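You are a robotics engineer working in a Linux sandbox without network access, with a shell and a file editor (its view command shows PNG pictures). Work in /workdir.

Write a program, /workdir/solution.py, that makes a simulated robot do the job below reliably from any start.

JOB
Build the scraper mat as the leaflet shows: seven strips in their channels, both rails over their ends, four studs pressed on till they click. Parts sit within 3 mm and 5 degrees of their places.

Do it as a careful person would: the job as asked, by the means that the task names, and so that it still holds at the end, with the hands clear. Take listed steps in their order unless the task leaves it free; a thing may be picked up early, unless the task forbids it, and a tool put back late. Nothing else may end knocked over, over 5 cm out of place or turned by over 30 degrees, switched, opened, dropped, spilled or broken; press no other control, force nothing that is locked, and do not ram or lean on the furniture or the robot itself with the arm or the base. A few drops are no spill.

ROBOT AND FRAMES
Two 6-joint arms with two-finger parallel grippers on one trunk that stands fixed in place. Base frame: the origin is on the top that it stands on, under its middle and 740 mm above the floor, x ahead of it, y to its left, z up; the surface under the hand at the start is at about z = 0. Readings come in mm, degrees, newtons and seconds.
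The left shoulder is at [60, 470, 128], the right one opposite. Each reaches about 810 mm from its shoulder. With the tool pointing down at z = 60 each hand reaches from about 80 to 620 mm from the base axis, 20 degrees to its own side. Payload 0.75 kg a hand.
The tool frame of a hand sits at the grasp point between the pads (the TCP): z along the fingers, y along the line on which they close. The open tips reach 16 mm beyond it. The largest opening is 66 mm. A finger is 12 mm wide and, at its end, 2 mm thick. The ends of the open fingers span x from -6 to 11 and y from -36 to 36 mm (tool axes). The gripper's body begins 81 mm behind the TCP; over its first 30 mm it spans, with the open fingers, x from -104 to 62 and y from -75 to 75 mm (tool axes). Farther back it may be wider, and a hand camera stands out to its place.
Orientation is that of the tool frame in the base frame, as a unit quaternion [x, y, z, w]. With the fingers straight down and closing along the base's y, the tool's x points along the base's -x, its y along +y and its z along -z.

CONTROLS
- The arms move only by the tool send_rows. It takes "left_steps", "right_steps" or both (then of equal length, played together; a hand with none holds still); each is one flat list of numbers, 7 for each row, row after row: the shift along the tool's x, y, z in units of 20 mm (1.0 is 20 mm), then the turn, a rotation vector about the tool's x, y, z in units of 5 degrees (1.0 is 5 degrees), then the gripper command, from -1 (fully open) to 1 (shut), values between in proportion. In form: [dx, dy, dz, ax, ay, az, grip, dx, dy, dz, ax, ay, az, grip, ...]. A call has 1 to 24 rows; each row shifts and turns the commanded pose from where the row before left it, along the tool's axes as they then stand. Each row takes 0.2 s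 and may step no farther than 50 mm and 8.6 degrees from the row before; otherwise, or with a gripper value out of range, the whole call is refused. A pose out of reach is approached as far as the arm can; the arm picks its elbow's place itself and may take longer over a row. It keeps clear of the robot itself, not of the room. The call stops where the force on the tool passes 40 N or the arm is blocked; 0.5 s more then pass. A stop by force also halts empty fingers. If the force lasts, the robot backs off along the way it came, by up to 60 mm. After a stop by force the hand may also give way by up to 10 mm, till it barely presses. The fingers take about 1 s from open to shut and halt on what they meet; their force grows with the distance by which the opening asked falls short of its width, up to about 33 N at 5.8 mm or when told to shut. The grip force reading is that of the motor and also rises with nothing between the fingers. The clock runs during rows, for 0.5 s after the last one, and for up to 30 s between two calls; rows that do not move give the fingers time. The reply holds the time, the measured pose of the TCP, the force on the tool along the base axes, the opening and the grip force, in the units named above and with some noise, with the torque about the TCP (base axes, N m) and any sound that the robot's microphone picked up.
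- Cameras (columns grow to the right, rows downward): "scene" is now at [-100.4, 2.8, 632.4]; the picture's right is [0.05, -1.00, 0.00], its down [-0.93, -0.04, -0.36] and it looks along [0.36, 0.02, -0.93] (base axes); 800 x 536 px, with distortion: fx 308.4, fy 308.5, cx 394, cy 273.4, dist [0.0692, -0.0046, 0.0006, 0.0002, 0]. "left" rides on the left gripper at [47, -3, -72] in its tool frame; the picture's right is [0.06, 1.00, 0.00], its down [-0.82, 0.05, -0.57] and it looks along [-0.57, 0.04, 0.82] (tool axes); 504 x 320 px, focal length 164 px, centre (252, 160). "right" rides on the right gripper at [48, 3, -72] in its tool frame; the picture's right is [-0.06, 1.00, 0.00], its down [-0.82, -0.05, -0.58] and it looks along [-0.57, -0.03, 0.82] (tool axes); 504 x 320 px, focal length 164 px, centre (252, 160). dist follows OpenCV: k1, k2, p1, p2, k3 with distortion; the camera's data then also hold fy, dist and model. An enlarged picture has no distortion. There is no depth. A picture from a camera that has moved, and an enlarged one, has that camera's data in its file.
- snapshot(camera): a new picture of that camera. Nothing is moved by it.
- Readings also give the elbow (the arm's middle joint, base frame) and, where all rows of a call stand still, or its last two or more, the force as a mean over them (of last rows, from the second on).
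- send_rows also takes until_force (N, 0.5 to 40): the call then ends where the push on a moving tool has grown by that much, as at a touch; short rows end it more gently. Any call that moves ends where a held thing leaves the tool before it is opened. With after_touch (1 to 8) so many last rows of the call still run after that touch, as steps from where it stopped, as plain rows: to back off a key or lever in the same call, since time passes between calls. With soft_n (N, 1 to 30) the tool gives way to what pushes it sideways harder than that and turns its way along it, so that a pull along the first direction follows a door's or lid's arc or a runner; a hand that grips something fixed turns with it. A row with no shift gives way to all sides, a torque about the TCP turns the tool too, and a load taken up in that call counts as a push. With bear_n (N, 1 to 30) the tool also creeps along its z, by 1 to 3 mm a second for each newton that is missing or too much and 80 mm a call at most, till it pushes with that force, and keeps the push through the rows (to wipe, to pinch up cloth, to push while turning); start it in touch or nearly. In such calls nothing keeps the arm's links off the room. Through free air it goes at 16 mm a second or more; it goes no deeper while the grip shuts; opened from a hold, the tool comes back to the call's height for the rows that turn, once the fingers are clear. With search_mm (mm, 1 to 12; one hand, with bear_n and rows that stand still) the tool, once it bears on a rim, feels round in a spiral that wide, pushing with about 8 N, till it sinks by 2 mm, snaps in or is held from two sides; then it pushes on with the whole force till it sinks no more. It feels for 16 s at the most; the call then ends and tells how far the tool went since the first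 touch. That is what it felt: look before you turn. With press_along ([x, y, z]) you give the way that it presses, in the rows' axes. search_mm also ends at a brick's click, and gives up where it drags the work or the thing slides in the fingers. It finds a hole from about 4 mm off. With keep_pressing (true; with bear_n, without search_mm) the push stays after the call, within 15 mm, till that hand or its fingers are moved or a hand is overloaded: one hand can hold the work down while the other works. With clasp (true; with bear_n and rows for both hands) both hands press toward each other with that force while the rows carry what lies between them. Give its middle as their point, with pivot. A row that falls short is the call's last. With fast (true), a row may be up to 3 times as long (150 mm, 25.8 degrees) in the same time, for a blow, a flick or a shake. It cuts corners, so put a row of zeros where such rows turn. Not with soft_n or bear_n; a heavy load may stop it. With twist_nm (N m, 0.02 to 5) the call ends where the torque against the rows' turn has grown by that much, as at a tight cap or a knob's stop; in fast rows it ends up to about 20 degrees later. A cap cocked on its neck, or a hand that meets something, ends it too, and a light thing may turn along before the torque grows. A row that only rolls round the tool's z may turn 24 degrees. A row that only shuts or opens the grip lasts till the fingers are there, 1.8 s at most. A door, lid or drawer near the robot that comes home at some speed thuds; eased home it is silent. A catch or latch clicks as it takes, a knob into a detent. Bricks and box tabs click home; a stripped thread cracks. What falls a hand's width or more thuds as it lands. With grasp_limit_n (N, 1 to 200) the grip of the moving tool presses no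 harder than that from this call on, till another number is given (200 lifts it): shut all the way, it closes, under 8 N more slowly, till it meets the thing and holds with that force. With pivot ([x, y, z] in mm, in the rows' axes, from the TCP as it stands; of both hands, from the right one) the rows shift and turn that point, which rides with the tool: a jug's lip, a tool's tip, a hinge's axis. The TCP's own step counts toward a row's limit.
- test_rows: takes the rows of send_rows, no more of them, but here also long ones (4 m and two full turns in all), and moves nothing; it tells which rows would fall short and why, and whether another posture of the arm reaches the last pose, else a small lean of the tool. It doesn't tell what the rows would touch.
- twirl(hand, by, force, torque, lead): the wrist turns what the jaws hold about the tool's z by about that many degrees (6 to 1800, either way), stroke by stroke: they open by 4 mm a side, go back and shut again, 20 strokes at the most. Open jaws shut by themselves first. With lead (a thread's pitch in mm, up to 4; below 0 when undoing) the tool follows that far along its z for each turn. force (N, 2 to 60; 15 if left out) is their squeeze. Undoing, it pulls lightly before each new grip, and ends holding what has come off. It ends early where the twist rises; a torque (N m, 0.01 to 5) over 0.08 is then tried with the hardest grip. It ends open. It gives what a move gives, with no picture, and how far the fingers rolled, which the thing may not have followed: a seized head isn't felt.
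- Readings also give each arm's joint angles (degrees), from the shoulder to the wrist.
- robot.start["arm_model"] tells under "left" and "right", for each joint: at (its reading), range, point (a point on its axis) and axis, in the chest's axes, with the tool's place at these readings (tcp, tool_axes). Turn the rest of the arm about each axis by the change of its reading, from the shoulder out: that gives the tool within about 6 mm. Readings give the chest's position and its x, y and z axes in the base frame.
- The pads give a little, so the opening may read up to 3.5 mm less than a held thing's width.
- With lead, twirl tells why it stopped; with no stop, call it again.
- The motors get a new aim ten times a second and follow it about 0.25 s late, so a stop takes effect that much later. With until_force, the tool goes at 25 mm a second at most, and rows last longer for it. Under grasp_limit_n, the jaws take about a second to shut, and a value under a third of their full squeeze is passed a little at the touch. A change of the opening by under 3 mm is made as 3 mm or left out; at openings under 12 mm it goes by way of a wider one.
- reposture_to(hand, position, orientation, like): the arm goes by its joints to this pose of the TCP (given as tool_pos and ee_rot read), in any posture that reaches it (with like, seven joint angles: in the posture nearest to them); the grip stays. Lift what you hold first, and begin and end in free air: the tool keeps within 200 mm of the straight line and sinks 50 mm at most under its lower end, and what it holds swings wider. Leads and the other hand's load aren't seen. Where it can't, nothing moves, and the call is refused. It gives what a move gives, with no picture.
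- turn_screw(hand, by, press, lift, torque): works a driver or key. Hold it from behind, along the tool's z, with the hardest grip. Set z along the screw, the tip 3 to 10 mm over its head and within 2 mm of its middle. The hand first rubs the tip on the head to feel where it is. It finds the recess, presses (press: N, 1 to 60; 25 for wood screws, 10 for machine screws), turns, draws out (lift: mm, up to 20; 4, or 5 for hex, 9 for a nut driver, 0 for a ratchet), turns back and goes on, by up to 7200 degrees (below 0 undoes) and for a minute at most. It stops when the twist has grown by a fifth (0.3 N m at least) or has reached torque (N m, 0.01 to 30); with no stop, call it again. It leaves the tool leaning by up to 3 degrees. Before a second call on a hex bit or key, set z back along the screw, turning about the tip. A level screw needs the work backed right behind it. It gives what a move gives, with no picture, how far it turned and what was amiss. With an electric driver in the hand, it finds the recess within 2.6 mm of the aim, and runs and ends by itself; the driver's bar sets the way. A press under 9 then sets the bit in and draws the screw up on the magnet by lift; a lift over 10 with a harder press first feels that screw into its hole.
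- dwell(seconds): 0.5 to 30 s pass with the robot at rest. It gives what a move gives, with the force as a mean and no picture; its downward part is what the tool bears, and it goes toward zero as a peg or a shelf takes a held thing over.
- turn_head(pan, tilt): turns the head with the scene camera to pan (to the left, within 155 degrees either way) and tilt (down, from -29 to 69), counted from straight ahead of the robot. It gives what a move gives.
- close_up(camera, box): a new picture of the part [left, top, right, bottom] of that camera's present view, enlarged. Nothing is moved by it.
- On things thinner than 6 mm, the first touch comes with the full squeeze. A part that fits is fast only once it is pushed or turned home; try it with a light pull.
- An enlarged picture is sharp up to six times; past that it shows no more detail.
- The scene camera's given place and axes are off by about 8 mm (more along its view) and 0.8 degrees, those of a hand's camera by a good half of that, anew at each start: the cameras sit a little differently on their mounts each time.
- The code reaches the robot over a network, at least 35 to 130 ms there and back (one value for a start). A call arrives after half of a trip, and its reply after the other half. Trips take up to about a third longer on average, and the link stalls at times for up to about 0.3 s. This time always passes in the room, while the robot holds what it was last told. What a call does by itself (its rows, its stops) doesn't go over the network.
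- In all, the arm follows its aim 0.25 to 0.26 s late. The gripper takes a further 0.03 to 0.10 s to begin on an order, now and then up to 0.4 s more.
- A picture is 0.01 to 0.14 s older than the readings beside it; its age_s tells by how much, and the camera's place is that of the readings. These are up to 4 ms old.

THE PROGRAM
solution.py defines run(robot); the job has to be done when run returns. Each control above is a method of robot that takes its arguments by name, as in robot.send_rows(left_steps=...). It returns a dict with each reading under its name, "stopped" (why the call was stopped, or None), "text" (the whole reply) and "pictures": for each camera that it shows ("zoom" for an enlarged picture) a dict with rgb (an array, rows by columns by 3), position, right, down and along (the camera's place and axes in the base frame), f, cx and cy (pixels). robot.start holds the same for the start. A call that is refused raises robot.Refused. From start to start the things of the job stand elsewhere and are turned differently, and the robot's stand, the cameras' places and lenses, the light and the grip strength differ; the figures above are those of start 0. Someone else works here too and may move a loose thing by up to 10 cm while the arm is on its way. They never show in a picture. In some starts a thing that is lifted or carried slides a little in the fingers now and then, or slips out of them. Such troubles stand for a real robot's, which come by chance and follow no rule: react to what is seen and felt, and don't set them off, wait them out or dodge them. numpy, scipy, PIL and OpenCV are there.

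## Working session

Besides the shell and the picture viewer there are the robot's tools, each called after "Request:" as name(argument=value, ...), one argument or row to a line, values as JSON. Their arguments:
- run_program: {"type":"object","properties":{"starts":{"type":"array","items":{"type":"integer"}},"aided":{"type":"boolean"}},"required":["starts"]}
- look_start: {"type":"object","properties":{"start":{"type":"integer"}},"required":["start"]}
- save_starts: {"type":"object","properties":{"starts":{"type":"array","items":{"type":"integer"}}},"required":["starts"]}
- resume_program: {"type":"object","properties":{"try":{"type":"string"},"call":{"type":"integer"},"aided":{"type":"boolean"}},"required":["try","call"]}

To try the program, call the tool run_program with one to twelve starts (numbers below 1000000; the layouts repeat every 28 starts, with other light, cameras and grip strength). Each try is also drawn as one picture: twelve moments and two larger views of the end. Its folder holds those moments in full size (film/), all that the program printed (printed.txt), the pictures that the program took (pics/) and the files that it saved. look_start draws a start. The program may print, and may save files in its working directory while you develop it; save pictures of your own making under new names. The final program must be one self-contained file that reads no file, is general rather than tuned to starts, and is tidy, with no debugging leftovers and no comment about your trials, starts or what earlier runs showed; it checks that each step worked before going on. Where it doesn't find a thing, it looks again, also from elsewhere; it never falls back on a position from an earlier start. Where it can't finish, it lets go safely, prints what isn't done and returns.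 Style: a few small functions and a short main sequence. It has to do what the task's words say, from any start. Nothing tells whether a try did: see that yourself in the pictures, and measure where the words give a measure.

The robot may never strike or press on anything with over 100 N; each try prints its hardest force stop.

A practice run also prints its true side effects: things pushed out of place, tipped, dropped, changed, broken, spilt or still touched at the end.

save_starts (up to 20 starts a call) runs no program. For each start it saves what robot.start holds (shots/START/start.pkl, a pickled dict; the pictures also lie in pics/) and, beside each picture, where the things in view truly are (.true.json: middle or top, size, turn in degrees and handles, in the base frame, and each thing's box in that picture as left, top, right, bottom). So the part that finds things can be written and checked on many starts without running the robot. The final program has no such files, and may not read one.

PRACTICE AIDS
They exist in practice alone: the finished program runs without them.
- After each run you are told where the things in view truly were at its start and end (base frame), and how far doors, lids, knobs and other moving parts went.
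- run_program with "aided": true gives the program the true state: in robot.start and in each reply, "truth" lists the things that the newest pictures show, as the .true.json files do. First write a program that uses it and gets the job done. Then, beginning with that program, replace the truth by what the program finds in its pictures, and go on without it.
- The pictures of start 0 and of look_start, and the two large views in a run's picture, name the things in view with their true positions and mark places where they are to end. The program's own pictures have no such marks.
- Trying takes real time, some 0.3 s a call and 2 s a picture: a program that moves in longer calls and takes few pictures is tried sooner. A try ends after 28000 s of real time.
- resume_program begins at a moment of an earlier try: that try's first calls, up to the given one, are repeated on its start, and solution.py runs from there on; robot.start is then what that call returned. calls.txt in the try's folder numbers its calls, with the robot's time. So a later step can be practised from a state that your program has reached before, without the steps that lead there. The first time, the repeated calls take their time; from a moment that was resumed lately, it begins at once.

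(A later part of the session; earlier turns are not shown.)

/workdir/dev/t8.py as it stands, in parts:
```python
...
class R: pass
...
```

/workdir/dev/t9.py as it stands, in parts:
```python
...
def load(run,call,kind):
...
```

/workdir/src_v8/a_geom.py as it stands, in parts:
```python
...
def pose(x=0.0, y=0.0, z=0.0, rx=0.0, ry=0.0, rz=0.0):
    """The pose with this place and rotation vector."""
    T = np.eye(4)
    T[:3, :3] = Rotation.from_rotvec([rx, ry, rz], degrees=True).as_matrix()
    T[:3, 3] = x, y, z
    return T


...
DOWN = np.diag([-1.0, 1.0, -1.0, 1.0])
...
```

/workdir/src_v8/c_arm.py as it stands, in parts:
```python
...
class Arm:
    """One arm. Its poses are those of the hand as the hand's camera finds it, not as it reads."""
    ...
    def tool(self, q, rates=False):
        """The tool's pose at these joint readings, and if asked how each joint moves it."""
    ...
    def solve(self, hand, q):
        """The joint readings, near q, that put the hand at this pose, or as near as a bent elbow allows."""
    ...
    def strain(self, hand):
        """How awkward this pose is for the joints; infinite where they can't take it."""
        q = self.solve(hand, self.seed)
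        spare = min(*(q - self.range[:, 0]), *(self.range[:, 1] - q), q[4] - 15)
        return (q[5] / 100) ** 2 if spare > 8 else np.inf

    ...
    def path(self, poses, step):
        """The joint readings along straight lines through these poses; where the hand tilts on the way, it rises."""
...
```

Request:
run_program(
  starts=[317,345,336,337,339,346,347,350,356,357,362,363],
)

```text
start 317: the program ran to its end; ended at 918 s after 714 calls; force stops 0; side effects: none; picture: runs/026_start317/film.png
truly, at the start (base frame, mm): grey felt strip middle [317.0, -251.0, 11.0], turned -87.0 degrees; black brush strip middle [355.0, 180.0, 11.0], turned -88.0 degrees; red felt strip middle [379.0, 309.0, 11.0], turned -87.0 degrees; green felt strip middle [168.0, -318.0, 11.0], turned -90.0 degrees; red felt strip middle [331.0, -184.0, 11.0], turned -91.0 degrees; black brush strip middle [359.0, 376.0, 11.0], turned -84.0 degrees; grey felt strip middle [335.0, 244.0, 11.0], turned -88.0 degrees; locking rail middle [332.0, 491.0, 4.0], turned 23.0 degrees; locking rail middle [470.0, -427.0, 4.0], turned -39.0 degrees; yellow press stud middle [40.0, -89.0, 6.0], turned -104.0 degrees; yellow press stud middle [613.0, -207.0, 6.0], turned 170.0 degrees; yellow press stud middle [604.0, -262.0, 6.0], turned 102.0 degrees; yellow press stud middle [135.0, -270.0, 6.0], turned -160.0 degrees
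truly, at the end (base frame, mm): grey felt strip middle [344.0, -109.0, 16.0], turned -90.0 degrees; black brush strip middle [344.0, -73.0, 16.0], turned 90.0 degrees; red felt strip middle [344.0, 35.0, 16.0], turned -90.0 degrees; green felt strip middle [345.0, 0.0, 16.0], turned 90.0 degrees; red felt strip middle [344.0, -37.0, 16.0], turned -90.0 degrees; black brush strip middle [344.0, 72.0, 16.0], turned -90.0 degrees; grey felt strip middle [344.0, 108.0, 16.0], turned -90.0 degrees; locking rail middle [453.0, -1.0, 16.0], turned 90.0 degrees; locking rail middle [237.0, -1.0, 16.0], turned 90.0 degrees; yellow press stud middle [453.0, -139.0, 26.0], turned 127.0 degrees; yellow press stud middle [237.0, -139.0, 26.0], turned -10.0 degrees; yellow press stud middle [236.0, 137.0, 26.0], turned 125.0 degrees; yellow press stud middle [452.0, 137.0, 26.0], turned -98.0 degrees
rail: stopped in row 9 (right hand): the held thing left the tool; the commanded pose is now the measured one
stud: the hand's camera doesn't show what it should
The mat is built.

start 345: the program ran to its end; ended at 430 s after 155 calls; force stops 0; side effects: none; picture: runs/026_start345/film.png
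truly, at the start (base frame, mm): grey felt strip middle [317.0, -251.0, 11.0], turned -87.0 degrees; black brush strip middle [355.0, 180.0, 11.0], turned -88.0 degrees; red felt strip middle [379.0, 309.0, 11.0], turned -87.0 degrees; green felt strip middle [168.0, -318.0, 11.0], turned -90.0 degrees; red felt strip middle [331.0, -184.0, 11.0], turned -91.0 degrees; black brush strip middle [359.0, 376.0, 11.0], turned -84.0 degrees; grey felt strip middle [335.0, 244.0, 11.0], turned -88.0 degrees; locking rail middle [332.0, 491.0, 4.0], turned 23.0 degrees; locking rail middle [470.0, -427.0, 4.0], turned -39.0 degrees; yellow press stud middle [40.0, -89.0, 6.0], turned -104.0 degrees; yellow press stud middle [613.0, -207.0, 6.0], turned 170.0 degrees; yellow press stud middle [604.0, -262.0, 6.0], turned 102.0 degrees; yellow press stud middle [135.0, -270.0, 6.0], turned -160.0 degrees; rubber mat bed middle [345.0, 0.0, 14.0], turned -90.0 degrees; leaflet middle [592.0, 51.0, 133.0], turned -91.0 degrees
truly, at the end (base frame, mm): grey felt strip middle [317.0, -251.0, 11.0], turned -87.0 degrees; black brush strip middle [355.0, 180.0, 11.0], turned -88.0 degrees; red felt strip middle [379.0, 309.0, 11.0], turned -87.0 degrees; green felt strip middle [344.0, 0.0, 16.0], turned 90.0 degrees; red felt strip middle [344.0, 36.0, 16.0], turned -90.0 degrees; black brush strip middle [359.0, 376.0, 11.0], turned -84.0 degrees; grey felt strip middle [335.0, 244.0, 11.0], turned -88.0 degrees; locking rail middle [332.0, 491.0, 4.0], turned 23.0 degrees; locking rail middle [470.0, -427.0, 4.0], turned -39.0 degrees; yellow press stud middle [40.0, -89.0, 6.0], turned -104.0 degrees; yellow press stud middle [613.0, -207.0, 6.0], turned 170.0 degrees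; yellow press stud middle [604.0, -262.0, 6.0], turned 102.0 degrees; yellow press stud middle [135.0, -270.0, 6.0], turned -160.0 degrees
green: stopped in row 5 (right hand): the held thing left the tool; the commanded pose is now the measured one
red: no arm reaches it
red: no arm reaches it
red: no arm reaches it
red: no arm reaches it
red: no arm reaches it
red: no arm reaches it
red: no arm reaches it
red: no arm reaches it
red: no arm reaches it
red: no arm reaches it
red: no arm reaches it
red: no arm reaches it
red: no arm reaches it
red: no arm reaches it
red: no arm reaches it
red: no arm reaches it
red: no arm reaches it
red: no arm reaches it
red: no arm reaches it
red: no arm reaches it
Not done: red, brush, brush, grey, grey, rail, rail, stud, stud, stud, stud

start 336: the program ran to its end; ended at 700 s after 542 calls; force stops 0; side effects: none; picture: runs/026_start336/film.png
truly, at the start (base frame, mm): grey felt strip middle [260.0, -206.0, 11.0], turned -95.0 degrees; black brush strip middle [333.0, 242.0, 11.0], turned -92.0 degrees; red felt strip middle [254.0, 373.0, 11.0], turned -91.0 degrees; green felt strip middle [249.0, -296.0, 11.0], turned -86.0 degrees; red felt strip middle [189.0, -147.0, 11.0], turned 95.0 degrees; black brush strip middle [290.0, 415.0, 11.0], turned -90.0 degrees; grey felt strip middle [393.0, 316.0, 11.0], turned 95.0 degrees; locking rail middle [402.0, 476.0, 4.0], turned 1.0 degrees; locking rail middle [318.0, -382.0, 4.0], turned 179.0 degrees; yellow press stud middle [447.0, -157.0, 6.0], turned -105.0 degrees; yellow press stud middle [511.0, -267.0, 6.0], turned -166.0 degrees; yellow press stud middle [-4.0, -198.0, 6.0], turned 75.0 degrees; yellow press stud middle [453.0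, -252.0, 6.0], turned -100.0 degrees; rubber mat bed middle [295.0, 50.0, 14.0], turned -90.0 degrees; leaflet middle [579.0, 50.0, 133.0], turned -90.0 degrees
truly, at the end (base frame, mm): grey felt strip middle [293.0, -59.0, 16.0], turned -90.0 degrees; black brush strip middle [293.0, -22.0, 16.0], turned -90.0 degrees; red felt strip middle [294.0, 86.0, 16.0], turned -90.0 degrees; green felt strip middle [295.0, 50.0, 16.0], turned 90.0 degrees; red felt strip middle [293.0, 13.0, 16.0], turned 90.0 degrees; black brush strip middle [294.0, 121.0, 16.0], turned -90.0 degrees; grey felt strip middle [294.0, 158.0, 16.0], turned 90.0 degrees; locking rail middle [402.0, 50.0, 16.0], turned -90.0 degrees; locking rail middle [186.0, 50.0, 16.0], turned -90.0 degrees; yellow press stud middle [186.0, -88.0, 26.0], turned -106.0 degrees; yellow press stud middle [402.0, -89.0, 26.0], turned -109.0 degrees; yellow press stud middle [186.0, 188.0, 26.0], turned 15.0 degrees; yellow press stud middle [402.0, 187.0, 26.0], turned -39.0 degrees
The mat is built.

start 337: the program ran to its end; ended at 614 s after 512 calls; force stops 0; side effects: none; picture: runs/026_start337/film.png
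truly, at the start (base frame, mm): grey felt strip middle [396.0, -258.0, 11.0], turned -86.0 degrees; black brush strip middle [324.0, 231.0, 11.0], turned -83.0 degrees; red felt strip middle [368.0, 558.0, 11.0], turned 111.0 degrees; green felt strip middle [293.0, -355.0, 11.0], turned -92.0 degrees; red felt strip middle [273.0, -192.0, 11.0], turned -88.0 degrees; black brush strip middle [340.0, 372.0, 11.0], turned -93.0 degrees; grey felt strip middle [361.0, 300.0, 11.0], turned -96.0 degrees; locking rail middle [352.0, 436.0, 4.0], turned -176.0 degrees; locking rail middle [320.0, -474.0, 4.0], turned -16.0 degrees; yellow press stud middle [123.0, -142.0, 6.0], turned -44.0 degrees; yellow press stud middle [588.0, -341.0, 6.0], turned 33.0 degrees; yellow press stud middle [448.0, -195.0, 6.0], turned 63.0 degrees; yellow press stud middle [209.0, -264.0, 6.0], turned 37.0 degrees
truly, at the end (base frame, mm): grey felt strip middle [344.0, -107.0, 16.0], turned -90.0 degrees; black brush strip middle [344.0, -72.0, 16.0], turned 90.0 degrees; red felt strip middle [344.0, 37.0, 16.0], turned 90.0 degrees; green felt strip middle [345.0, 0.0, 16.0], turned -90.0 degrees; red felt strip middle [344.0, -35.0, 16.0], turned -90.0 degrees; black brush strip middle [344.0, 73.0, 16.0], turned -90.0 degrees; grey felt strip middle [344.0, 109.0, 16.0], turned -90.0 degrees; locking rail middle [237.0, 1.0, 16.0], turned 90.0 degrees; locking rail middle [453.0, 0.0, 16.0], turned -90.0 degrees; yellow press stud middle [453.0, 139.0, 26.0], turned 19.0 degrees; yellow press stud middle [237.0, 139.0, 26.0], turned 94.0 degrees; yellow press stud middle [237.0, -137.0, 26.0], turned 33.0 degrees; yellow press stud middle [453.0, -137.0, 26.0], turned 37.0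 degrees
The mat is built.

start 339: the program ran to its end; ended at 760 s after 620 calls; force stops 0; side effects: none; picture: runs/026_start339/film.png
truly, at the start (base frame, mm): grey felt strip middle [332.0, -203.0, 11.0], turned -93.0 degrees; black brush strip middle [228.0, 234.0, 11.0], turned -90.0 degrees; red felt strip middle [315.0, 359.0, 11.0], turned -89.0 degrees; green felt strip middle [340.0, -260.0, 11.0], turned -90.0 degrees; red felt strip middle [281.0, -138.0, 11.0], turned -86.0 degrees; black brush strip middle [362.0, 414.0, 11.0], turned -89.0 degrees; grey felt strip middle [413.0, 303.0, 11.0], turned -86.0 degrees; locking rail middle [364.0, 544.0, 4.0], turned -146.0 degrees; locking rail middle [445.0, -325.0, 4.0], turned -2.0 degrees; yellow press stud middle [574.0, -240.0, 6.0], turned -2.0 degrees; yellow press stud middle [89.0, -231.0, 6.0], turned -138.0 degrees; yellow press stud middle [177.0, -392.0, 6.0], turned -156.0 degrees; yellow press stud middle [503.0, -20.0, 6.0], turned 161.0 degrees; rubber mat bed middle [345.0, 50.0, 14.0], turned -90.0 degrees; leaflet middle [629.0, 50.0, 133.0], turned -90.0 degrees
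truly, at the end (base frame, mm): grey felt strip middle [344.0, -56.0, 16.0], turned -90.0 degrees; black brush strip middle [344.0, -20.0, 16.0], turned -90.0 degrees; red felt strip middle [345.0, 89.0, 16.0], turned -90.0 degrees; green felt strip middle [346.0, 52.0, 16.0], turned 90.0 degrees; red felt strip middle [344.0, 16.0, 16.0], turned 90.0 degrees; black brush strip middle [344.0, 125.0, 16.0], turned -90.0 degrees; grey felt strip middle [344.0, 161.0, 16.0], turned -90.0 degrees; locking rail middle [453.0, 52.0, 16.0], turned 90.0 degrees; locking rail middle [236.0, 53.0, 16.0], turned 90.0 degrees; yellow press stud middle [453.0, -86.0, 26.0], turned -1.0 degrees; yellow press stud middle [453.0, 190.0, 26.0], turned -109.0 degrees; yellow press stud middle [237.0, 190.0, 26.0], turned -37.0 degrees; yellow press stud middle [237.0, -86.0, 26.0], turned -171.0 degrees
brush: it is no longer there
The mat is built.

start 346: the program ran to its end; ended at 730 s after 611 calls; force stops 0; side effects: none; picture: runs/026_start346/film.png
truly, at the start (base frame, mm): grey felt strip middle [354.0, -148.0, 11.0], turned -88.0 degrees; black brush strip middle [348.0, 306.0, 11.0], turned -88.0 degrees; red felt strip middle [327.0, 419.0, 11.0], turned -99.0 degrees; green felt strip middle [315.0, -214.0, 11.0], turned -92.0 degrees; red felt strip middle [501.0, -95.0, 11.0], turned 0.0 degrees; black brush strip middle [326.0, 504.0, 11.0], turned 88.0 degrees; grey felt strip middle [317.0, 358.0, 11.0], turned -90.0 degrees; locking rail middle [296.0, 625.0, 4.0], turned -151.0 degrees; locking rail middle [379.0, -319.0, 4.0], turned 1.0 degrees; yellow press stud middle [577.0, -149.0, 6.0], turned 173.0 degrees; yellow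 press stud middle [96.0, 6.0, 6.0], turned 15.0 degrees; yellow press stud middle [169.0, -61.0, 6.0], turned -76.0 degrees; yellow press stud middle [386.0, -265.0, 6.0], turned -140.0 degrees; rubber mat bed middle [345.0, 100.0, 14.0], turned -90.0 degrees; leaflet middle [629.0, 100.0, 133.0], turned -90.0 degrees
truly, at the end (base frame, mm): grey felt strip middle [344.0, -6.0, 16.0], turned -90.0 degrees; black brush strip middle [345.0, 31.0, 16.0], turned -90.0 degrees; red felt strip middle [345.0, 138.0, 16.0], turned -90.0 degrees; green felt strip middle [346.0, 103.0, 16.0], turned 90.0 degrees; red felt strip middle [346.0, 67.0, 16.0], turned 90.0 degrees; black brush strip middle [345.0, 174.0, 16.0], turned 90.0 degrees; grey felt strip middle [345.0, 211.0, 16.0], turned -90.0 degrees; locking rail middle [453.0, 102.0, 16.0], turned 90.0 degrees; locking rail middle [237.0, 103.0, 16.0], turned 90.0 degrees; yellow press stud middle [237.0, -36.0, 26.0], turned 52.0 degrees; yellow press stud middle [237.0, 240.0, 26.0], turned -46.0 degrees; yellow press stud middle [453.0, 240.0, 26.0], turned -46.0 degrees; yellow press stud middle [453.0, -36.0, 26.0], turned 62.0 degrees
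The mat is built.

start 347: the program ran to its end; ended at 754 s after 621 calls; force stops 0; side effects: none; picture: runs/026_start347/film.png
truly, at the start (base frame, mm): grey felt strip middle [329.0, -141.0, 11.0], turned -89.0 degrees; black brush strip middle [354.0, 284.0, 11.0], turned -90.0 degrees; red felt strip middle [286.0, 390.0, 11.0], turned -87.0 degrees; green felt strip middle [370.0, -204.0, 11.0], turned -88.0 degrees; red felt strip middle [340.0, -100.0, 11.0], turned -90.0 degrees; black brush strip middle [424.0, 455.0, 11.0], turned -88.0 degrees; grey felt strip middle [395.0, 341.0, 11.0], turned 92.0 degrees; locking rail middle [325.0, 562.0, 4.0], turned 160.0 degrees; locking rail middle [481.0, -369.0, 4.0], turned 173.0 degrees; yellow press stud middle [284.0, -259.0, 6.0], turned -142.0 degrees; yellow press stud middle [131.0, -162.0, 6.0], turned -101.0 degrees; yellow press stud middle [556.0, -185.0, 6.0], turned 148.0 degrees; yellow press stud middle [504.0, 12.0, 6.0], turned -173.0 degrees; rubber mat bed middle [345.0, 100.0, 14.0], turned -90.0 degrees; leaflet middle [629.0, 100.0, 133.0], turned -90.0 degrees
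truly, at the end (base frame, mm): grey felt strip middle [345.0, -8.0, 16.0], turned -90.0 degrees; black brush strip middle [345.0, 29.0, 16.0], turned -90.0 degrees; red felt strip middle [345.0, 137.0, 16.0], turned -90.0 degrees; green felt strip middle [346.0, 100.0, 16.0], turned 90.0 degrees; red felt strip middle [345.0, 64.0, 16.0], turned 90.0 degrees; black brush strip middle [345.0, 172.0, 16.0], turned -90.0 degrees; grey felt strip middle [345.0, 208.0, 16.0], turned 90.0 degrees; locking rail middle [454.0, 100.0, 16.0], turned 90.0 degrees; locking rail middle [237.0, 101.0, 16.0], turned -90.0 degrees; yellow press stud middle [237.0, 238.0, 26.0], turned -174.0 degrees; yellow press stud middle [453.0, 238.0, 26.0], turned -42.0 degrees; yellow press stud middle [453.0, -38.0, 26.0], turned 141.0 degrees; yellow press stud middle [237.0, -38.0, 26.0], turned 152.0 degrees
green: stopped in row 6 (right hand): the held thing left the tool; the commanded pose is now the measured one
The mat is built.

start 350: the program ran to its end; ended at 831 s after 676 calls; force stops 0; side effects: none; picture: runs/026_start350/film.png
truly, at the start (base frame, mm): grey felt strip middle [340.0, -155.0, 11.0], turned -90.0 degrees; black brush strip middle [296.0, 308.0, 11.0], turned -98.0 degrees; red felt strip middle [412.0, 512.0, 11.0], turned 89.0 degrees; green felt strip middle [172.0, -157.0, 11.0], turned -6.0 degrees; red felt strip middle [500.0, -66.0, 11.0], turned -179.0 degrees; black brush strip middle [318.0, 468.0, 11.0], turned -88.0 degrees; grey felt strip middle [275.0, 378.0, 11.0], turned -94.0 degrees; locking rail middle [258.0, 575.0, 4.0], turned 177.0 degrees; locking rail middle [360.0, -349.0, 4.0], turned -170.0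 degrees; yellow press stud middle [419.0, -96.0, 6.0], turned -145.0 degrees; yellow press stud middle [565.0, -212.0, 6.0], turned -8.0 degrees; yellow press stud middle [266.0, -94.0, 6.0], turned -179.0 degrees; yellow press stud middle [327.0, -244.0, 6.0], turned -100.0 degrees; rubber mat bed middle [345.0, 100.0, 14.0], turned -90.0 degrees; leaflet middle [626.0, 105.0, 133.0], turned -90.0 degrees
truly, at the end (base frame, mm): grey felt strip middle [345.0, -7.0, 16.0], turned -90.0 degrees; black brush strip middle [346.0, 30.0, 16.0], turned -90.0 degrees; red felt strip middle [345.0, 138.0, 16.0], turned -90.0 degrees; green felt strip middle [346.0, 102.0, 16.0], turned 90.0 degrees; red felt strip middle [346.0, 66.0, 16.0], turned -90.0 degrees; black brush strip middle [345.0, 174.0, 16.0], turned -90.0 degrees; grey felt strip middle [345.0, 209.0, 16.0], turned -90.0 degrees; locking rail middle [454.0, 102.0, 16.0], turned 90.0 degrees; locking rail middle [237.0, 101.0, 16.0], turned -90.0 degrees; yellow press stud middle [237.0, 239.0, 26.0], turned 151.0 degrees; yellow press stud middle [454.0, -36.0, 26.0], turned 22.0 degrees; yellow press stud middle [453.0, 240.0, 26.0], turned -146.0 degrees; yellow press stud middle [238.0, -37.0, 26.0], turned -62.0 degrees
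red: stopped in row 6 (left hand): the held thing left the tool; the commanded pose is now the measured one
red: the hand's camera doesn't show what it should
The mat is built.

start 356: the program ran to its end; ended at 688 s after 576 calls; force stops 0; side effects: none; picture: runs/026_start356/film.png
truly, at the start (base frame, mm): grey felt strip middle [303.0, -159.0, 11.0], turned -86.0 degrees; black brush strip middle [239.0, 285.0, 11.0], turned -91.0 degrees; red felt strip middle [286.0, 409.0, 11.0], turned -83.0 degrees; green felt strip middle [332.0, -227.0, 11.0], turned -89.0 degrees; red felt strip middle [166.0, -106.0, 11.0], turned -93.0 degrees; black brush strip middle [290.0, 465.0, 11.0], turned -90.0 degrees; grey felt strip middle [250.0, 350.0, 11.0], turned -87.0 degrees; locking rail middle [398.0, 602.0, 4.0], turned 145.0 degrees; locking rail middle [402.0, -311.0, 4.0], turned 180.0 degrees; yellow press stud middle [103.0, -20.0, 6.0], turned 87.0 degrees; yellow press stud middle [437.0, -91.0, 6.0], turned 8.0 degrees; yellow press stud middle [96.0, -251.0, 6.0], turned -143.0 degrees; yellow press stud middle [214.0, -273.0, 6.0], turned 153.0 degrees; rubber mat bed middle [295.0, 100.0, 14.0], turned -90.0 degrees; leaflet middle [572.0, 122.0, 133.0], turned -90.0 degrees
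truly, at the end (base frame, mm): grey felt strip middle [295.0, -6.0, 16.0], turned -90.0 degrees; black brush strip middle [295.0, 30.0, 16.0], turned -90.0 degrees; red felt strip middle [295.0, 138.0, 16.0], turned -90.0 degrees; green felt strip middle [296.0, 102.0, 16.0], turned 90.0 degrees; red felt strip middle [295.0, 66.0, 16.0], turned 90.0 degrees; black brush strip middle [295.0, 174.0, 16.0], turned -90.0 degrees; grey felt strip middle [295.0, 210.0, 16.0], turned -90.0 degrees; locking rail middle [404.0, 102.0, 16.0], turned 90.0 degrees; locking rail middle [187.0, 102.0, 16.0], turned -90.0 degrees; yellow press stud middle [403.0, 240.0, 26.0], turned 56.0 degrees; yellow press stud middle [187.0, -36.0, 26.0], turned 3.0 degrees; yellow press stud middle [403.0, -36.0, 26.0], turned 159.0 degrees; yellow press stud middle [187.0, 240.0, 26.0], turned -145.0 degrees
The mat is built.

start 357: the program ran to its end; ended at 895 s after 718 calls; force stops 0; side effects: none; picture: runs/026_start357/film.png
truly, at the start (base frame, mm): grey felt strip middle [528.0, -216.0, 11.0], turned 91.0 degrees; black brush strip middle [206.0, 258.0, 11.0], turned 92.0 degrees; red felt strip middle [363.0, 363.0, 11.0], turned -92.0 degrees; green felt strip middle [340.0, -260.0, 11.0], turned -90.0 degrees; red felt strip middle [350.0, -170.0, 11.0], turned -92.0 degrees; black brush strip middle [372.0, 426.0, 11.0], turned -91.0 degrees; grey felt strip middle [353.0, 307.0, 11.0], turned -92.0 degrees; locking rail middle [295.0, 530.0, 4.0], turned -17.0 degrees; locking rail middle [300.0, -470.0, 4.0], turned 132.0 degrees; yellow press stud middle [328.0, -214.0, 6.0], turned -82.0 degrees; yellow press stud middle [132.0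, -32.0, 6.0], turned -155.0 degrees; yellow press stud middle [102.0, -170.0, 6.0], turned -156.0 degrees; yellow press stud middle [471.0, -321.0, 6.0], turned -112.0 degrees; rubber mat bed middle [345.0, 50.0, 14.0], turned -90.0 degrees; leaflet middle [598.0, 33.0, 133.0], turned -86.0 degrees
truly, at the end (base frame, mm): grey felt strip middle [345.0, -62.0, 16.0], turned 91.0 degrees; black brush strip middle [345.0, -26.0, 16.0], turned -89.0 degrees; red felt strip middle [342.0, 81.0, 16.0], turned -89.0 degrees; green felt strip middle [344.0, 46.0, 16.0], turned 92.0 degrees; red felt strip middle [344.0, 10.0, 16.0], turned -89.0 degrees; black brush strip middle [341.0, 118.0, 16.0], turned -89.0 degrees; grey felt strip middle [341.0, 154.0, 16.0], turned -89.0 degrees; locking rail middle [452.0, 49.0, 16.0], turned -89.0 degrees; locking rail middle [236.0, 43.0, 16.0], turned -89.0 degrees; yellow press stud middle [239.0, -95.0, 26.0], turned -60.0 degrees; yellow press stud middle [448.0, 186.0, 26.0], turned 176.0 degrees; yellow press stud middle [455.0, -90.0, 26.0], turned 145.0 degrees; yellow press stud middle [232.0, 181.0, 26.0], turned -134.0 degrees
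rail: it doesn't go over the pins
The mat is built.

start 362: the program ran to its end; ended at 697 s after 573 calls; force stops 0; side effects: none; picture: runs/026_start362/film.png
truly, at the start (base frame, mm): grey felt strip middle [343.0, -257.0, 11.0], turned -85.0 degrees; black brush strip middle [326.0, 191.0, 11.0], turned -85.0 degrees; red felt strip middle [278.0, 543.0, 11.0], turned -70.0 degrees; green felt strip middle [395.0, -314.0, 11.0], turned -92.0 degrees; red felt strip middle [364.0, -192.0, 11.0], turned -96.0 degrees; black brush strip middle [278.0, 372.0, 11.0], turned -87.0 degrees; grey felt strip middle [305.0, 257.0, 11.0], turned -86.0 degrees; locking rail middle [378.0, 436.0, 4.0], turned 0.0 degrees; locking rail middle [396.0, -511.0, 4.0], turned -180.0 degrees; yellow press stud middle [101.0, -184.0, 6.0], turned -176.0 degrees; yellow press stud middle [292.0, -402.0, 6.0], turned 58.0 degrees; yellow press stud middle [446.0, -363.0, 6.0], turned 154.0 degrees; yellow press stud middle [131.0, -286.0, 6.0], turned -138.0 degrees
truly, at the end (base frame, mm): grey felt strip middle [342.0, -110.0, 16.0], turned -90.0 degrees; black brush strip middle [343.0, -73.0, 16.0], turned 90.0 degrees; red felt strip middle [343.0, 35.0, 16.0], turned -90.0 degrees; green felt strip middle [344.0, -2.0, 16.0], turned -90.0 degrees; red felt strip middle [343.0, -38.0, 16.0], turned -90.0 degrees; black brush strip middle [343.0, 71.0, 16.0], turned -90.0 degrees; grey felt strip middle [344.0, 107.0, 16.0], turned -90.0 degrees; locking rail middle [235.0, -1.0, 16.0], turned -90.0 degrees; locking rail middle [451.0, -3.0, 16.0], turned 90.0 degrees; yellow press stud middle [451.0, -140.0, 26.0], turned 156.0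 degrees; yellow press stud middle [452.0, 136.0, 26.0], turned 57.0 degrees; yellow press stud middle [236.0, 137.0, 26.0], turned -118.0 degrees; yellow press stud middle [235.0, -139.0, 26.0], turned -152.0 degrees
The mat is built.

start 363: the program ran to its end; ended at 753 s after 578 calls; force stops 0; side effects: none; picture: runs/026_start363/film.png
truly, at the start (base frame, mm): grey felt strip middle [337.0, -251.0, 11.0], turned -92.0 degrees; black brush strip middle [350.0, 199.0, 11.0], turned -89.0 degrees; red felt strip middle [326.0, 308.0, 11.0], turned -91.0 degrees; green felt strip middle [446.0, -482.0, 11.0], turned -110.0 degrees; red felt strip middle [346.0, -198.0, 11.0], turned -88.0 degrees; black brush strip middle [420.0, 383.0, 11.0], turned 91.0 degrees; grey felt strip middle [339.0, 248.0, 11.0], turned -90.0 degrees; locking rail middle [389.0, 515.0, 4.0], turned 1.0 degrees; locking rail middle [523.0, -334.0, 4.0], turned 179.0 degrees; yellow press stud middle [331.0, -380.0, 6.0], turned -89.0 degrees; yellow press stud middle [177.0, -271.0, 6.0], turned -32.0 degrees; yellow press stud middle [297.0, -308.0, 6.0], turned -47.0 degrees; yellow press stud middle [190.0, -334.0, 6.0], turned 36.0 degrees
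truly, at the end (base frame, mm): grey felt strip middle [344.0, -109.0, 16.0], turned -90.0 degrees; black brush strip middle [344.0, -73.0, 16.0], turned 90.0 degrees; red felt strip middle [344.0, 35.0, 16.0], turned -90.0 degrees; green felt strip middle [345.0, -1.0, 16.0], turned -90.0 degrees; red felt strip middle [344.0, -37.0, 16.0], turned -90.0 degrees; black brush strip middle [344.0, 71.0, 16.0], turned 90.0 degrees; grey felt strip middle [344.0, 107.0, 16.0], turned -90.0 degrees; locking rail middle [237.0, -1.0, 16.0], turned -90.0 degrees; locking rail middle [453.0, -1.0, 16.0], turned -90.0 degrees; yellow press stud middle [453.0, 137.0, 26.0], turned 4.0 degrees; yellow press stud middle [453.0, -139.0, 26.0], turned -9.0 degrees; yellow press stud middle [237.0, 137.0, 26.0], turned -81.0 degrees; yellow press stud middle [237.0, -139.0, 26.0], turned 25.0 degrees
The mat is built.
```

```bash
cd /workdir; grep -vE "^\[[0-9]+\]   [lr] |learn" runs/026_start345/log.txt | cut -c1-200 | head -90
```

```text
[7] FINGERS left None [ 1.1  0.6 -1.7  0.  -0.   0.1]
[14] FINGERS right None [ 4.8 -2.9 -2.7  0.2 -0.1  0.3]
[18]   refit bed match 1.00 1.00 moved [ 0.64  0.58  0.84 -0.54 -0.2  -0.5 ] at [344.6 -23.4   0.8  -0.5  -0.2  -0.5]
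[18]   refit bed match 1.00 1.00 moved [ 0.01  0.   -0.01 -0.02 -0.   -0.  ] at [344.6 -23.4  -0.   -0.   -0.   -0.5]
[18]   refit bed match 1.00 1.00 moved [ 0. -0. -0. -0. -0. -0.] at [344.6 -23.4  -0.   -0.   -0.   -0.5]
[18] DO_STEP green [0. 0.]
[19]   refit bed match 1.00 1.00 moved [-0.01  0.03  0.    0.    0.   -0.  ] at [344.6 -23.4   0.    0.    0.   -0.5]
[19]   refit green match 0.52 0.07 moved [ 2.14 -0.85  0.   -0.   -0.   -0.05] at [346.8 -24.3   5.    0.    0.   -0.6]
[19]   refit green match 0.52 0.07 moved [ 0.85 -0.95  2.76 -0.73 -0.06 -0.04] at [345.5 -24.3   7.8  -0.7  -0.1  -0.6]
[19] empty green False
[19] BRING green 0
[21]   recognise leaflet [500.  28.  -2.] -> 4.1 0.91 leaflet [498.7  28.4   0.   -0.    0.   -1.9] q0 
[22]   recognise green [ 164. -340.    0.] -> 6.8 1.00 green [ 165.  -340.6   11.    -0.     0.    -0.7] q0 
[23]   recognise red [384. 288.   3.] -> 6.8 1.00 red [382.9 285.6  11.    0.    0.    2.9] q0 
[24]   recognise red [ 332. -208.    0.] -> 6.8 1.00 red [ 330.3 -208.    11.    -0.     0.    -1.9] q0 
[25]   recognise brush [352. 156.   0.] -> 6.3 0.96 brush [357.6 156.5  11.   -0.    0.    1. ] q0 
[26]   recognise brush [360. 352.   6.] -> 5.8 0.92 brush [363.4 352.   11.    0.    0.    5.2] q0 
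[27]   recognise grey [ 316. -276.    3.] -> 6.8 1.00 grey [ 315.5 -274.6   11.     0.     0.     2. ] q0 
[28]   recognise grey [340. 224.   0.] -> 6.8 1.00 grey [337.9 220.4  11.   -0.    0.    1.6] q0 
[29]   recognise rail [336. 468.  21.] -> 7.8 1.00 rail [336.7 467.3   4.   -0.   -0.   22.1] q0 
[30]   recognise rail [ 464. -452.  -39.] -> 7.8 1.00 rail [ 465.8 -451.8    4.     0.     0.   -39.1] q0 
[31]   recognise stud [ 608. -232.    0.] -> 3.4 1.00 stud [ 610.7 -232.5    6.    -0.    -0.    -2.3] q0 
[32]   recognise stud [ 132. -292.    0.] -> 3.4 1.00 stud [ 132.5 -291.2    6.     0.     0.     1.3] q0 
[33]   recognise stud [ 600. -288.    0.] -> 3.4 1.00 stud [ 601.5 -287.8    6.    -0.    -0.    -0.3] q0 
[34]   recognise stud [  40. -108.    0.] -> 3.4 1.00 stud [  39.5 -110.1    6.     0.     0.    -0.6] q0 
[34] PICK right green [ 165.  -340.6   11.    -0.     0.    -0.7] q0  cost 2.0 hold [ 0.   0.   1.6  0.  12.   0. ] goal [344.6 -23.4   5.    0.   -0.  179.5]
[36]   refit green match 1.00 1.00 moved [-0.27  0.28 -0.    0.   -0.   -0.  ] at [ 164.7 -340.4   -0.     0.     0.    -0.7]
[38]   refit green match 1.00 0.97 moved [ 0.48  0.03  0.   -0.   -0.   -0.08] at [ 165.2 -340.3   -0.     0.     0.    -0.8]
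[42] STOPPED stopped in row 5 (right hand): the held thing left the tool; the commanded pose is now the measured one
[42] TEXT stopped in row 5 (right hand): the held thing left the tool; the commanded pose is now the measured one
[42] TROUBLE in pick stopped in row 5 (right hand): the held thing left the tool; the commanded pose is now the measured one
[42] TROUBLE in bring stopped in row 5 (right hand): the held thing left the tool; the commanded pose is now the measured one
[42] RECOVER
[48]   refit bed match 1.00 1.00 moved [-0.  0.  0.  0.  0.  0.] at [344.6 -23.4   0.    0.    0.   -0.5]
[48]   refit green match 0.40 0.07 moved [ 1.95 -0.8   0.   -0.   -0.   -0.04] at [346.6 -24.2   5.    0.    0.   -0.6]
[48]   refit green match 0.49 0.07 moved [ 0.83 -0.94  2.62 -1.15 -0.12 -0.05] at [345.5 -24.3   7.6  -1.1  -0.1  -0.6]
[48] SEATED green False
[48] BRING green 1
[49]   refit leaflet match 1.00 1.00 moved [ 0.44 -0.01  0.    0.   -0.   -0.  ] at [499.1  28.4   0.   -0.    0.   -1.9]
[49]   refit red match 1.00 0.99 moved [-0.61  0.18 -0.    0.    0.    0.03] at [382.3 285.8  -0.    0.    0.    3. ]
[49]   refit red match 1.00 0.98 moved [-0.56 -0.15 -0.   -0.    0.   -0.06] at [ 329.7 -208.2   -0.    -0.     0.    -1.9]
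[49]   refit brush match 1.00 1.00 moved [-0.75 -0.25 -0.    0.    0.    0.03] at [356.8 156.2  -0.   -0.    0.    1.1]
[49]   refit brush match 1.00 1.00 moved [-0.78  0.03 -0.    0.    0.    0.09] at [362.6 352.   -0.    0.    0.    5.3]
[49]   refit grey match 1.00 0.99 moved [-0.57  0.06 -0.    0.    0.   -0.01] at [ 315.  -274.5   -0.     0.     0.     2. ]
[49]   refit grey match 1.00 0.98 moved [-0.73 -0.2  -0.   -0.   -0.    0.05] at [337.2 220.1  -0.   -0.    0.    1.7]
[49]   refit rail match 1.00 1.00 moved [-0.64 -0.05 -0.    0.   -0.    0.01] at [336.2 467.1  -0.   -0.   -0.   22.1]
[49]   refit rail match 1.00 1.00 moved [-0.87 -0.31 -0.   -0.   -0.   -0.02] at [ 464.9 -451.5   -0.     0.     0.   -39.1]
[49]   refit stud match 1.00 1.00 moved [-0.14 -0.09 -0.    0.    0.    0.  ] at [ 610.5 -232.5    0.    -0.    -0.    -2.3]
[49]   refit stud match 1.00 1.00 moved [-0.38 -0.   -0.   -0.   -0.   -0.  ] at [ 132.1 -291.2    0.     0.     0.     1.3]
[49]   refit stud match 1.00 1.00 moved [-0.13 -0.03 -0.    0.    0.   -0.  ] at [ 601.3 -287.9    0.    -0.    -0.    -0.3]
[49]   refit stud match 1.00 1.00 moved [-0.66  0.14 -0.   -0.   -0.    0.  ] at [  38.9 -110.     0.     0.     0.    -0.6]
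[50]   recognise green [ 164. -344.   -3.] -> 6.8 1.00 green [ 163.1 -342.5   11.     0.     0.    -0.9] q0 
[50] PICK right green [ 163.1 -342.5   11.     0.     0.    -0.9] q0  cost 2.0 hold [ 0.   0.   1.6  0.  12.   0. ] goal [344.6 -23.4   5.    0.   -0.  179.5]
[52]   refit green match 1.00 0.98 moved [ 0.2  -0.   -0.   -0.   -0.   -0.02] at [ 163.3 -342.5   -0.     0.     0.    -0.9]
[54]   refit green match 1.00 0.97 moved [ 0.3   0.05  0.   -0.   -0.   -0.04] at [ 163.6 -342.5   -0.    -0.     0.    -1. ]
[59] PICK -> [-1.3  0.  -1.3  0.   0.4  0. ]
[61] SIGHT
[62]   refit bed match 0.97 0.97 moved [-0.   -0.01 -0.    0.   -0.   -0.01] at [344.6 -23.4   0.    0.    0.   -0.5]
[63] SIGHT -> [ -6.2  -0.4  56.6   0.9  -0.3 180. ] grip [  0.9  -0.  -13.5  -0.  -11.7   0. ]
[63] LAY_STRIP
[64] SIGHT
[65]   refit bed match 1.00 1.00 moved [-0.    0.03 -0.   -0.   -0.    0.  ] at [344.6 -23.4  -0.    0.    0.   -0.5]
[66] SIGHT -> [  -3.5    4.3   31.3   -4.    18.5 -179. ] grip [ -0.   -0.  -12.9  -0.  -11.6   0.1]
[75] LAY_STRIP -> [ -0.1  -0.    6.2  -0.4  -0.6 179.9]
[80]   refit bed match 1.00 1.00 moved [ 0.09 -0.97  0.    0.   -0.    0.02] at [344.7 -24.3   0.    0.   -0.   -0.5]
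[80]   refit green match 1.00 0.73 moved [ 0.33  0.38 -0.    0.    0.    0.03] at [345.  -24.    5.    0.    0.   -0.5]
[80] SEATED green True
[80] DO_STEP -> ok
[80] DO_STEP red [ 0. 36.]
[81]   refit bed match 1.00 1.00 moved [-0.03  0.07 -0.    0.    0.    0.  ] at [344.7 -24.3   0.    0.    0.   -0.5]
[81]   refit red match 0.27 0.08 moved [ 1.69  0.03  0.   -0.   -0.    0.5 ] at [346.7  11.7   5.    0.    0.    0. ]
[81] empty red False
[81] BRING red 0
[82]   refit leaflet match 1.00 1.00 moved [ 0.36 -0.08  0.    0.    0.    0.02] at [499.   28.3   0.   -0.    0.   -1.9]
[82]   refit red match 1.00 0.99 moved [-0.59  0.2  -0.    0.    0.    0.05] at [382.3 285.8  -0.    0.    0.    3. ]
[82]   refit red match 1.00 0.99 moved [-0.58 -0.15 -0.   -0.    0.   -0.04] at [ 329.7 -208.2   -0.    -0.     0.    -1.9]
[82]   refit brush match 1.00 1.00 moved [-0.77 -0.26 -0.    0.    0.    0.03] at [356.8 156.2  -0.   -0.    0.    1.1]
[82]   refit brush match 1.00 1.00 moved [-0.7   0.07 -0.    0.    0.    0.1 ] at [362.7 352.   -0.    0.    0.    5.3]
[82]   refit grey match 1.00 0.96 moved [-0.58  0.1  -0.    0.    0.   -0.01] at [ 315.  -274.5   -0.     0.     0.     2. ]
[82]   refit grey match 1.00 0.95 moved [-0.72 -0.17 -0.   -0.   -0.    0.05] at [337.2 220.2  -0.   -0.    0.    1.7]
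[82]   refit rail match 1.00 1.00 moved [-0.63 -0.05 -0.    0.   -0.    0.  ] at [336.2 467.1  -0.   -0.   -0.   22.1]
[82]   refit rail match 1.00 1.00 moved [-0.9  -0.35 -0.   -0.   -0.    0.  ] at [ 464.9 -451.6   -0.     0.     0.   -39.1]
[82]   refit stud match 1.00 1.00 moved [-0.12 -0.11 -0.    0.    0.    0.  ] at [ 610.5 -232.6    0.    -0.    -0.    -2.3]
[82]   refit stud match 1.00 1.00 moved [-0.39  0.01 -0.   -0.   -0.   -0.  ] at [ 132.1 -291.2    0.     0.     0.     1.3]
[82]   refit stud match 1.00 1.00 moved [-0.15 -0.04 -0.    0.    0.   -0.  ] at [ 601.3 -287.9    0.    -0.    -0.    -0.3]
[82]   refit stud match 1.00 1.00 moved [-0.65  0.16 -0.   -0.   -0.    0.  ] at [  38.9 -109.9    0.     0.     0.    -0.6]
[82] PICK right red [ 330.3 -208.    11.    -0.     0.    -1.9] q0  cost 5.0 hold [  0.    0.    1.6   0.  -12.    0. ] goal [345.   11.7   5.    0.    0.   -0.5]
[84]   refit red match 1.00 0.96 moved [ 0.08  0.21  0.   -0.   -0.    0.05] at [ 330.4 -207.8   -0.    -0.     0.    -1.8]
[89]   refit red match 0.52 0.96 moved [ 0.12  0.04  0.   -0.    0.    0.01] at [ 330.5 -207.8   -0.    -0.     0.    -1.8]
[89]   recognise red [ 330.5 -207.8   -1.8] -> 2.8 0.74 red [ 330.6 -207.8   11.    -0.     0.    -1.8] q0 
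```

View /workdir/runs/026_start345/film.png

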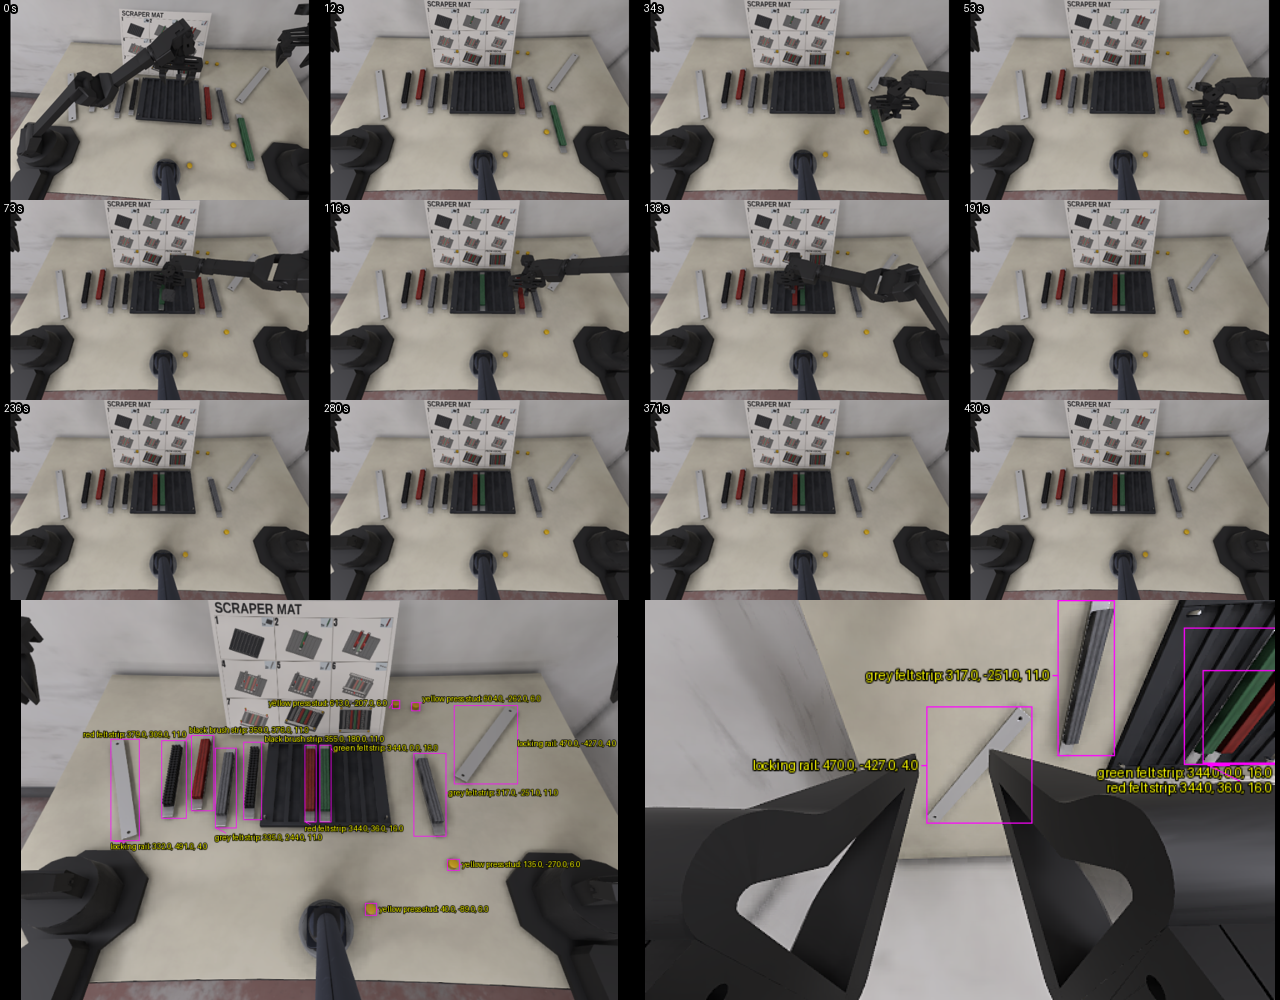

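```bash
cd /workdir && sed -n 1,12p runs/026_start345/log.txt | cut -c1-220; head -8 runs/026_start345/calls.txt | cut -c1-200; ls runs/026_start345 | head -20; python3 - <<'E'
import pickle,numpy as np
np.set_printoptions(precision=1,suppress=True)
for r in ('026_start345','026_start317'):
    L=pickle.load(open(f'runs/{r}/log.pkl','rb'))
    for e in L[:7:3]: print(r,e['side'],e['call'],e['plan'],e['q'])
E
```

```text
[2]   l 1 at [303.3 470.3 279.8] off [1.6 1.1 2.4] [0.2 2.5 0.1] dq [-0.1  2.1 -2.2 -0.2  2.6  0. ] F [-10.   -0.1 -10. ] gap 66.0 0.1 t 3.4
[4]   l 1 at [303.6 470.3 280. ] off [1.9 1.1 2.6] [0.2 2.7 0.1] dq [-0.1  2.3 -2.4 -0.2  2.8  0. ] F [-8.8 -0.4 -9.9] gap 38.0 0.0 t 4.6
[6]   l 1 at [304.  470.3 280.5] off [2.3 1.1 3.2] [0.2 2.7 0.1] dq [-0.1  2.4 -2.6 -0.2  2.9  0. ] F [-8.2 -0.4 -7. ] gap 14.0 0.0 t 5.9
[7] FINGERS left None [ 1.1  0.6 -1.7  0.  -0.   0.1]
[9]   r 1 at [ 303.1 -468.7  278.8] off [-1.2 -0.4 -0.6] [0.  0.2 0.1] dq [-0.1 -0.1  0.2  0.   0.1 -0.2] F [10.6  1.2  6.8] gap 66.0 0.1 t 8.0
[11]   r 1 at [ 301.9 -470.   278.5] off [-2.4 -1.7 -0.8] [ 0.   0.1 -0. ] dq [-0.4 -0.4  0.5  0.   0.  -0.4] F [10.6  1.4  9.1] gap 38.0 0.1 t 9.2
[13]   r 1 at [ 301.7 -470.   278.9] off [-2.6 -1.7 -0.4] [ 0. -0. -0.] dq [-0.4 -0.5  0.5  0.   0.  -0.4] F [5.  0.2 1.9] gap 14.0 0.1 t 10.4
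[14] FINGERS right None [ 4.8 -2.9 -2.7  0.2 -0.1  0.3]
[18]   refit bed match 1.00 1.00 moved [ 0.64  0.58  0.84 -0.54 -0.2  -0.5 ] at [344.6 -23.4   0.8  -0.5  -0.2  -0.5]
[18]   refit bed match 1.00 1.00 moved [ 0.01  0.   -0.01 -0.02 -0.   -0.  ] at [344.6 -23.4  -0.   -0.   -0.   -0.5]
[18]   refit bed match 1.00 1.00 moved [ 0. -0. -0. -0. -0. -0.] at [344.6 -23.4  -0.   -0.   -0.   -0.5]
[18] DO_STEP green [0. 0.]
1 2.5 s reposture_to
2 3.4 s send_rows
3 3.4 s close_up
4 4.6 s send_rows
5 4.6 s close_up
6 5.9 s send_rows
7 6.0 s close_up
8 7.2 s reposture_to
calls.txt
ev.pkl
film
film.png
log.pkl
log.txt
pics
printed.txt
solution.py
026_start345 left 2 [  0.1 -19.9  97.8   0.1 102.5   0.1] [  0.  -17.8  95.6  -0.1 105.1   0.1]
026_start345 right 9 [  0.4 -19.4  97.    0.  102.7   0.2] [  0.3 -19.5  97.2   0.  102.8   0. ]
026_start345 right 35 [ 39.9 -23.2 141.5   8.3  71.   37.3] [ 39.3 -24.3 142.1   8.   71.4  36.9]
026_start317 left 2 [  0.1 -19.5  98.2  -0.1 102.4  -0.2] [  0.1 -19.6  98.1  -0.1 102.5  -0.2]
026_start317 right 9 [  0.1 -21.1  97.3   0.2 102.8  -0.1] [ -0.1 -21.1  97.4   0.2 102.8  -0.2]
026_start317 right 35 [ 43.6 -16.  135.5   8.8  69.5  39.5] [ 43.2 -15.4 135.8   8.5  69.5  39. ]
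```

Request:
save_starts(
  starts=[345],
)

```text
shots/345: start.pkl, pics/000_scene.true.json, pics/000_right.true.json, pics/000_left.true.json
```

```bash
cd /workdir && cat > /tmp/t.py <<'E'
import sys;sys.path.insert(0,'dev')
from t8 import *
np.set_printoptions(precision=1,suppress=True,linewidth=200)
r=R();r.start=pickle.load(open('shots/345/start.pkl','rb'))
for side in('left','right'):
    a=Arm(r,side);print(side,'q',a.joints,'seed',a.seed,'shoulder',a.shoulder);print(a.range.T)
    print(r.start['arm_model'][side]['at'], r.start[side+'_tool_pos'], a.tool(a.joints)[:3,3])
    h=pose(382,286*np.sign(a.shoulder[1]),12)@DOWN;print(a.solve(h,a.seed),a.strain(h))
    print(np.array(a.points),a.axes)
E
python3 /tmp/t.py
```

```text
left q [ 64.6  51.3  11.2   0.1 118.2  64.5] seed [ -0.   65.1 -75.2  -0.  190.2  -0.1] shoulder [ 59.9 470.  127.9]
[[-175. -104.    2. -175. -105. -175.]
 [ 175.   70.  178.  175.  126.  175.]]
[64.56, 51.34, 0.0, 11.19, 0.13, 118.16, 64.46] [289.6, -13.3, 207.6] [289.3 -13.4 207.8]
[ 29.4 113.4 -89.3   0.1 155.9  29.4] inf
[[ 59.9 470.   79.9]
 [ 59.9 470.  127.9]
 [176.5 224.9 268.9]
 [252.7  64.6 361.1]
 [290.9 -15.5 407.3]
 [290.1 -14.4 302.5]] [[ 0.   0.  -1. ]
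 [ 0.9  0.4  0. ]
 [ 0.9  0.4  0. ]
 [-0.4  0.8 -0.5]
 [ 0.9  0.4 -0. ]
 [ 0.  -0.   1. ]]
right q [ 19.7 -12.7  94.9   0.1  98.3  19.4] seed [ -0.  -20.3  97.7  -0.  102.7  -0. ] shoulder [  59.9 -470.   127.9]
[[-175. -104.    2. -175. -105. -175.]
 [ 175.   70.  178.  175.  126.  175.]]
[19.66, -12.67, 0.0, 94.93, 0.08, 98.32, 19.37] [330.9, -372.8, 274.5] [ 330.6 -372.7  274.6]
[ 29.4  14.3 111.7   0.   54.1  29.4] 0.08625742015526416
[[  59.9 -470.    79.9]
 [  59.9 -470.   127.9]
 [  52.7 -472.6  433.7]
 [ 239.3 -405.9  460.6]
 [ 332.6 -372.6  474.1]
 [ 331.5 -372.8  369.3]] [[ 0.   0.   1. ]
 [-0.3  0.9  0. ]
 [-0.3  0.9  0. ]
 [ 0.9  0.3  0.1]
 [-0.3  0.9  0. ]
 [-0.  -0.  -1. ]]
```

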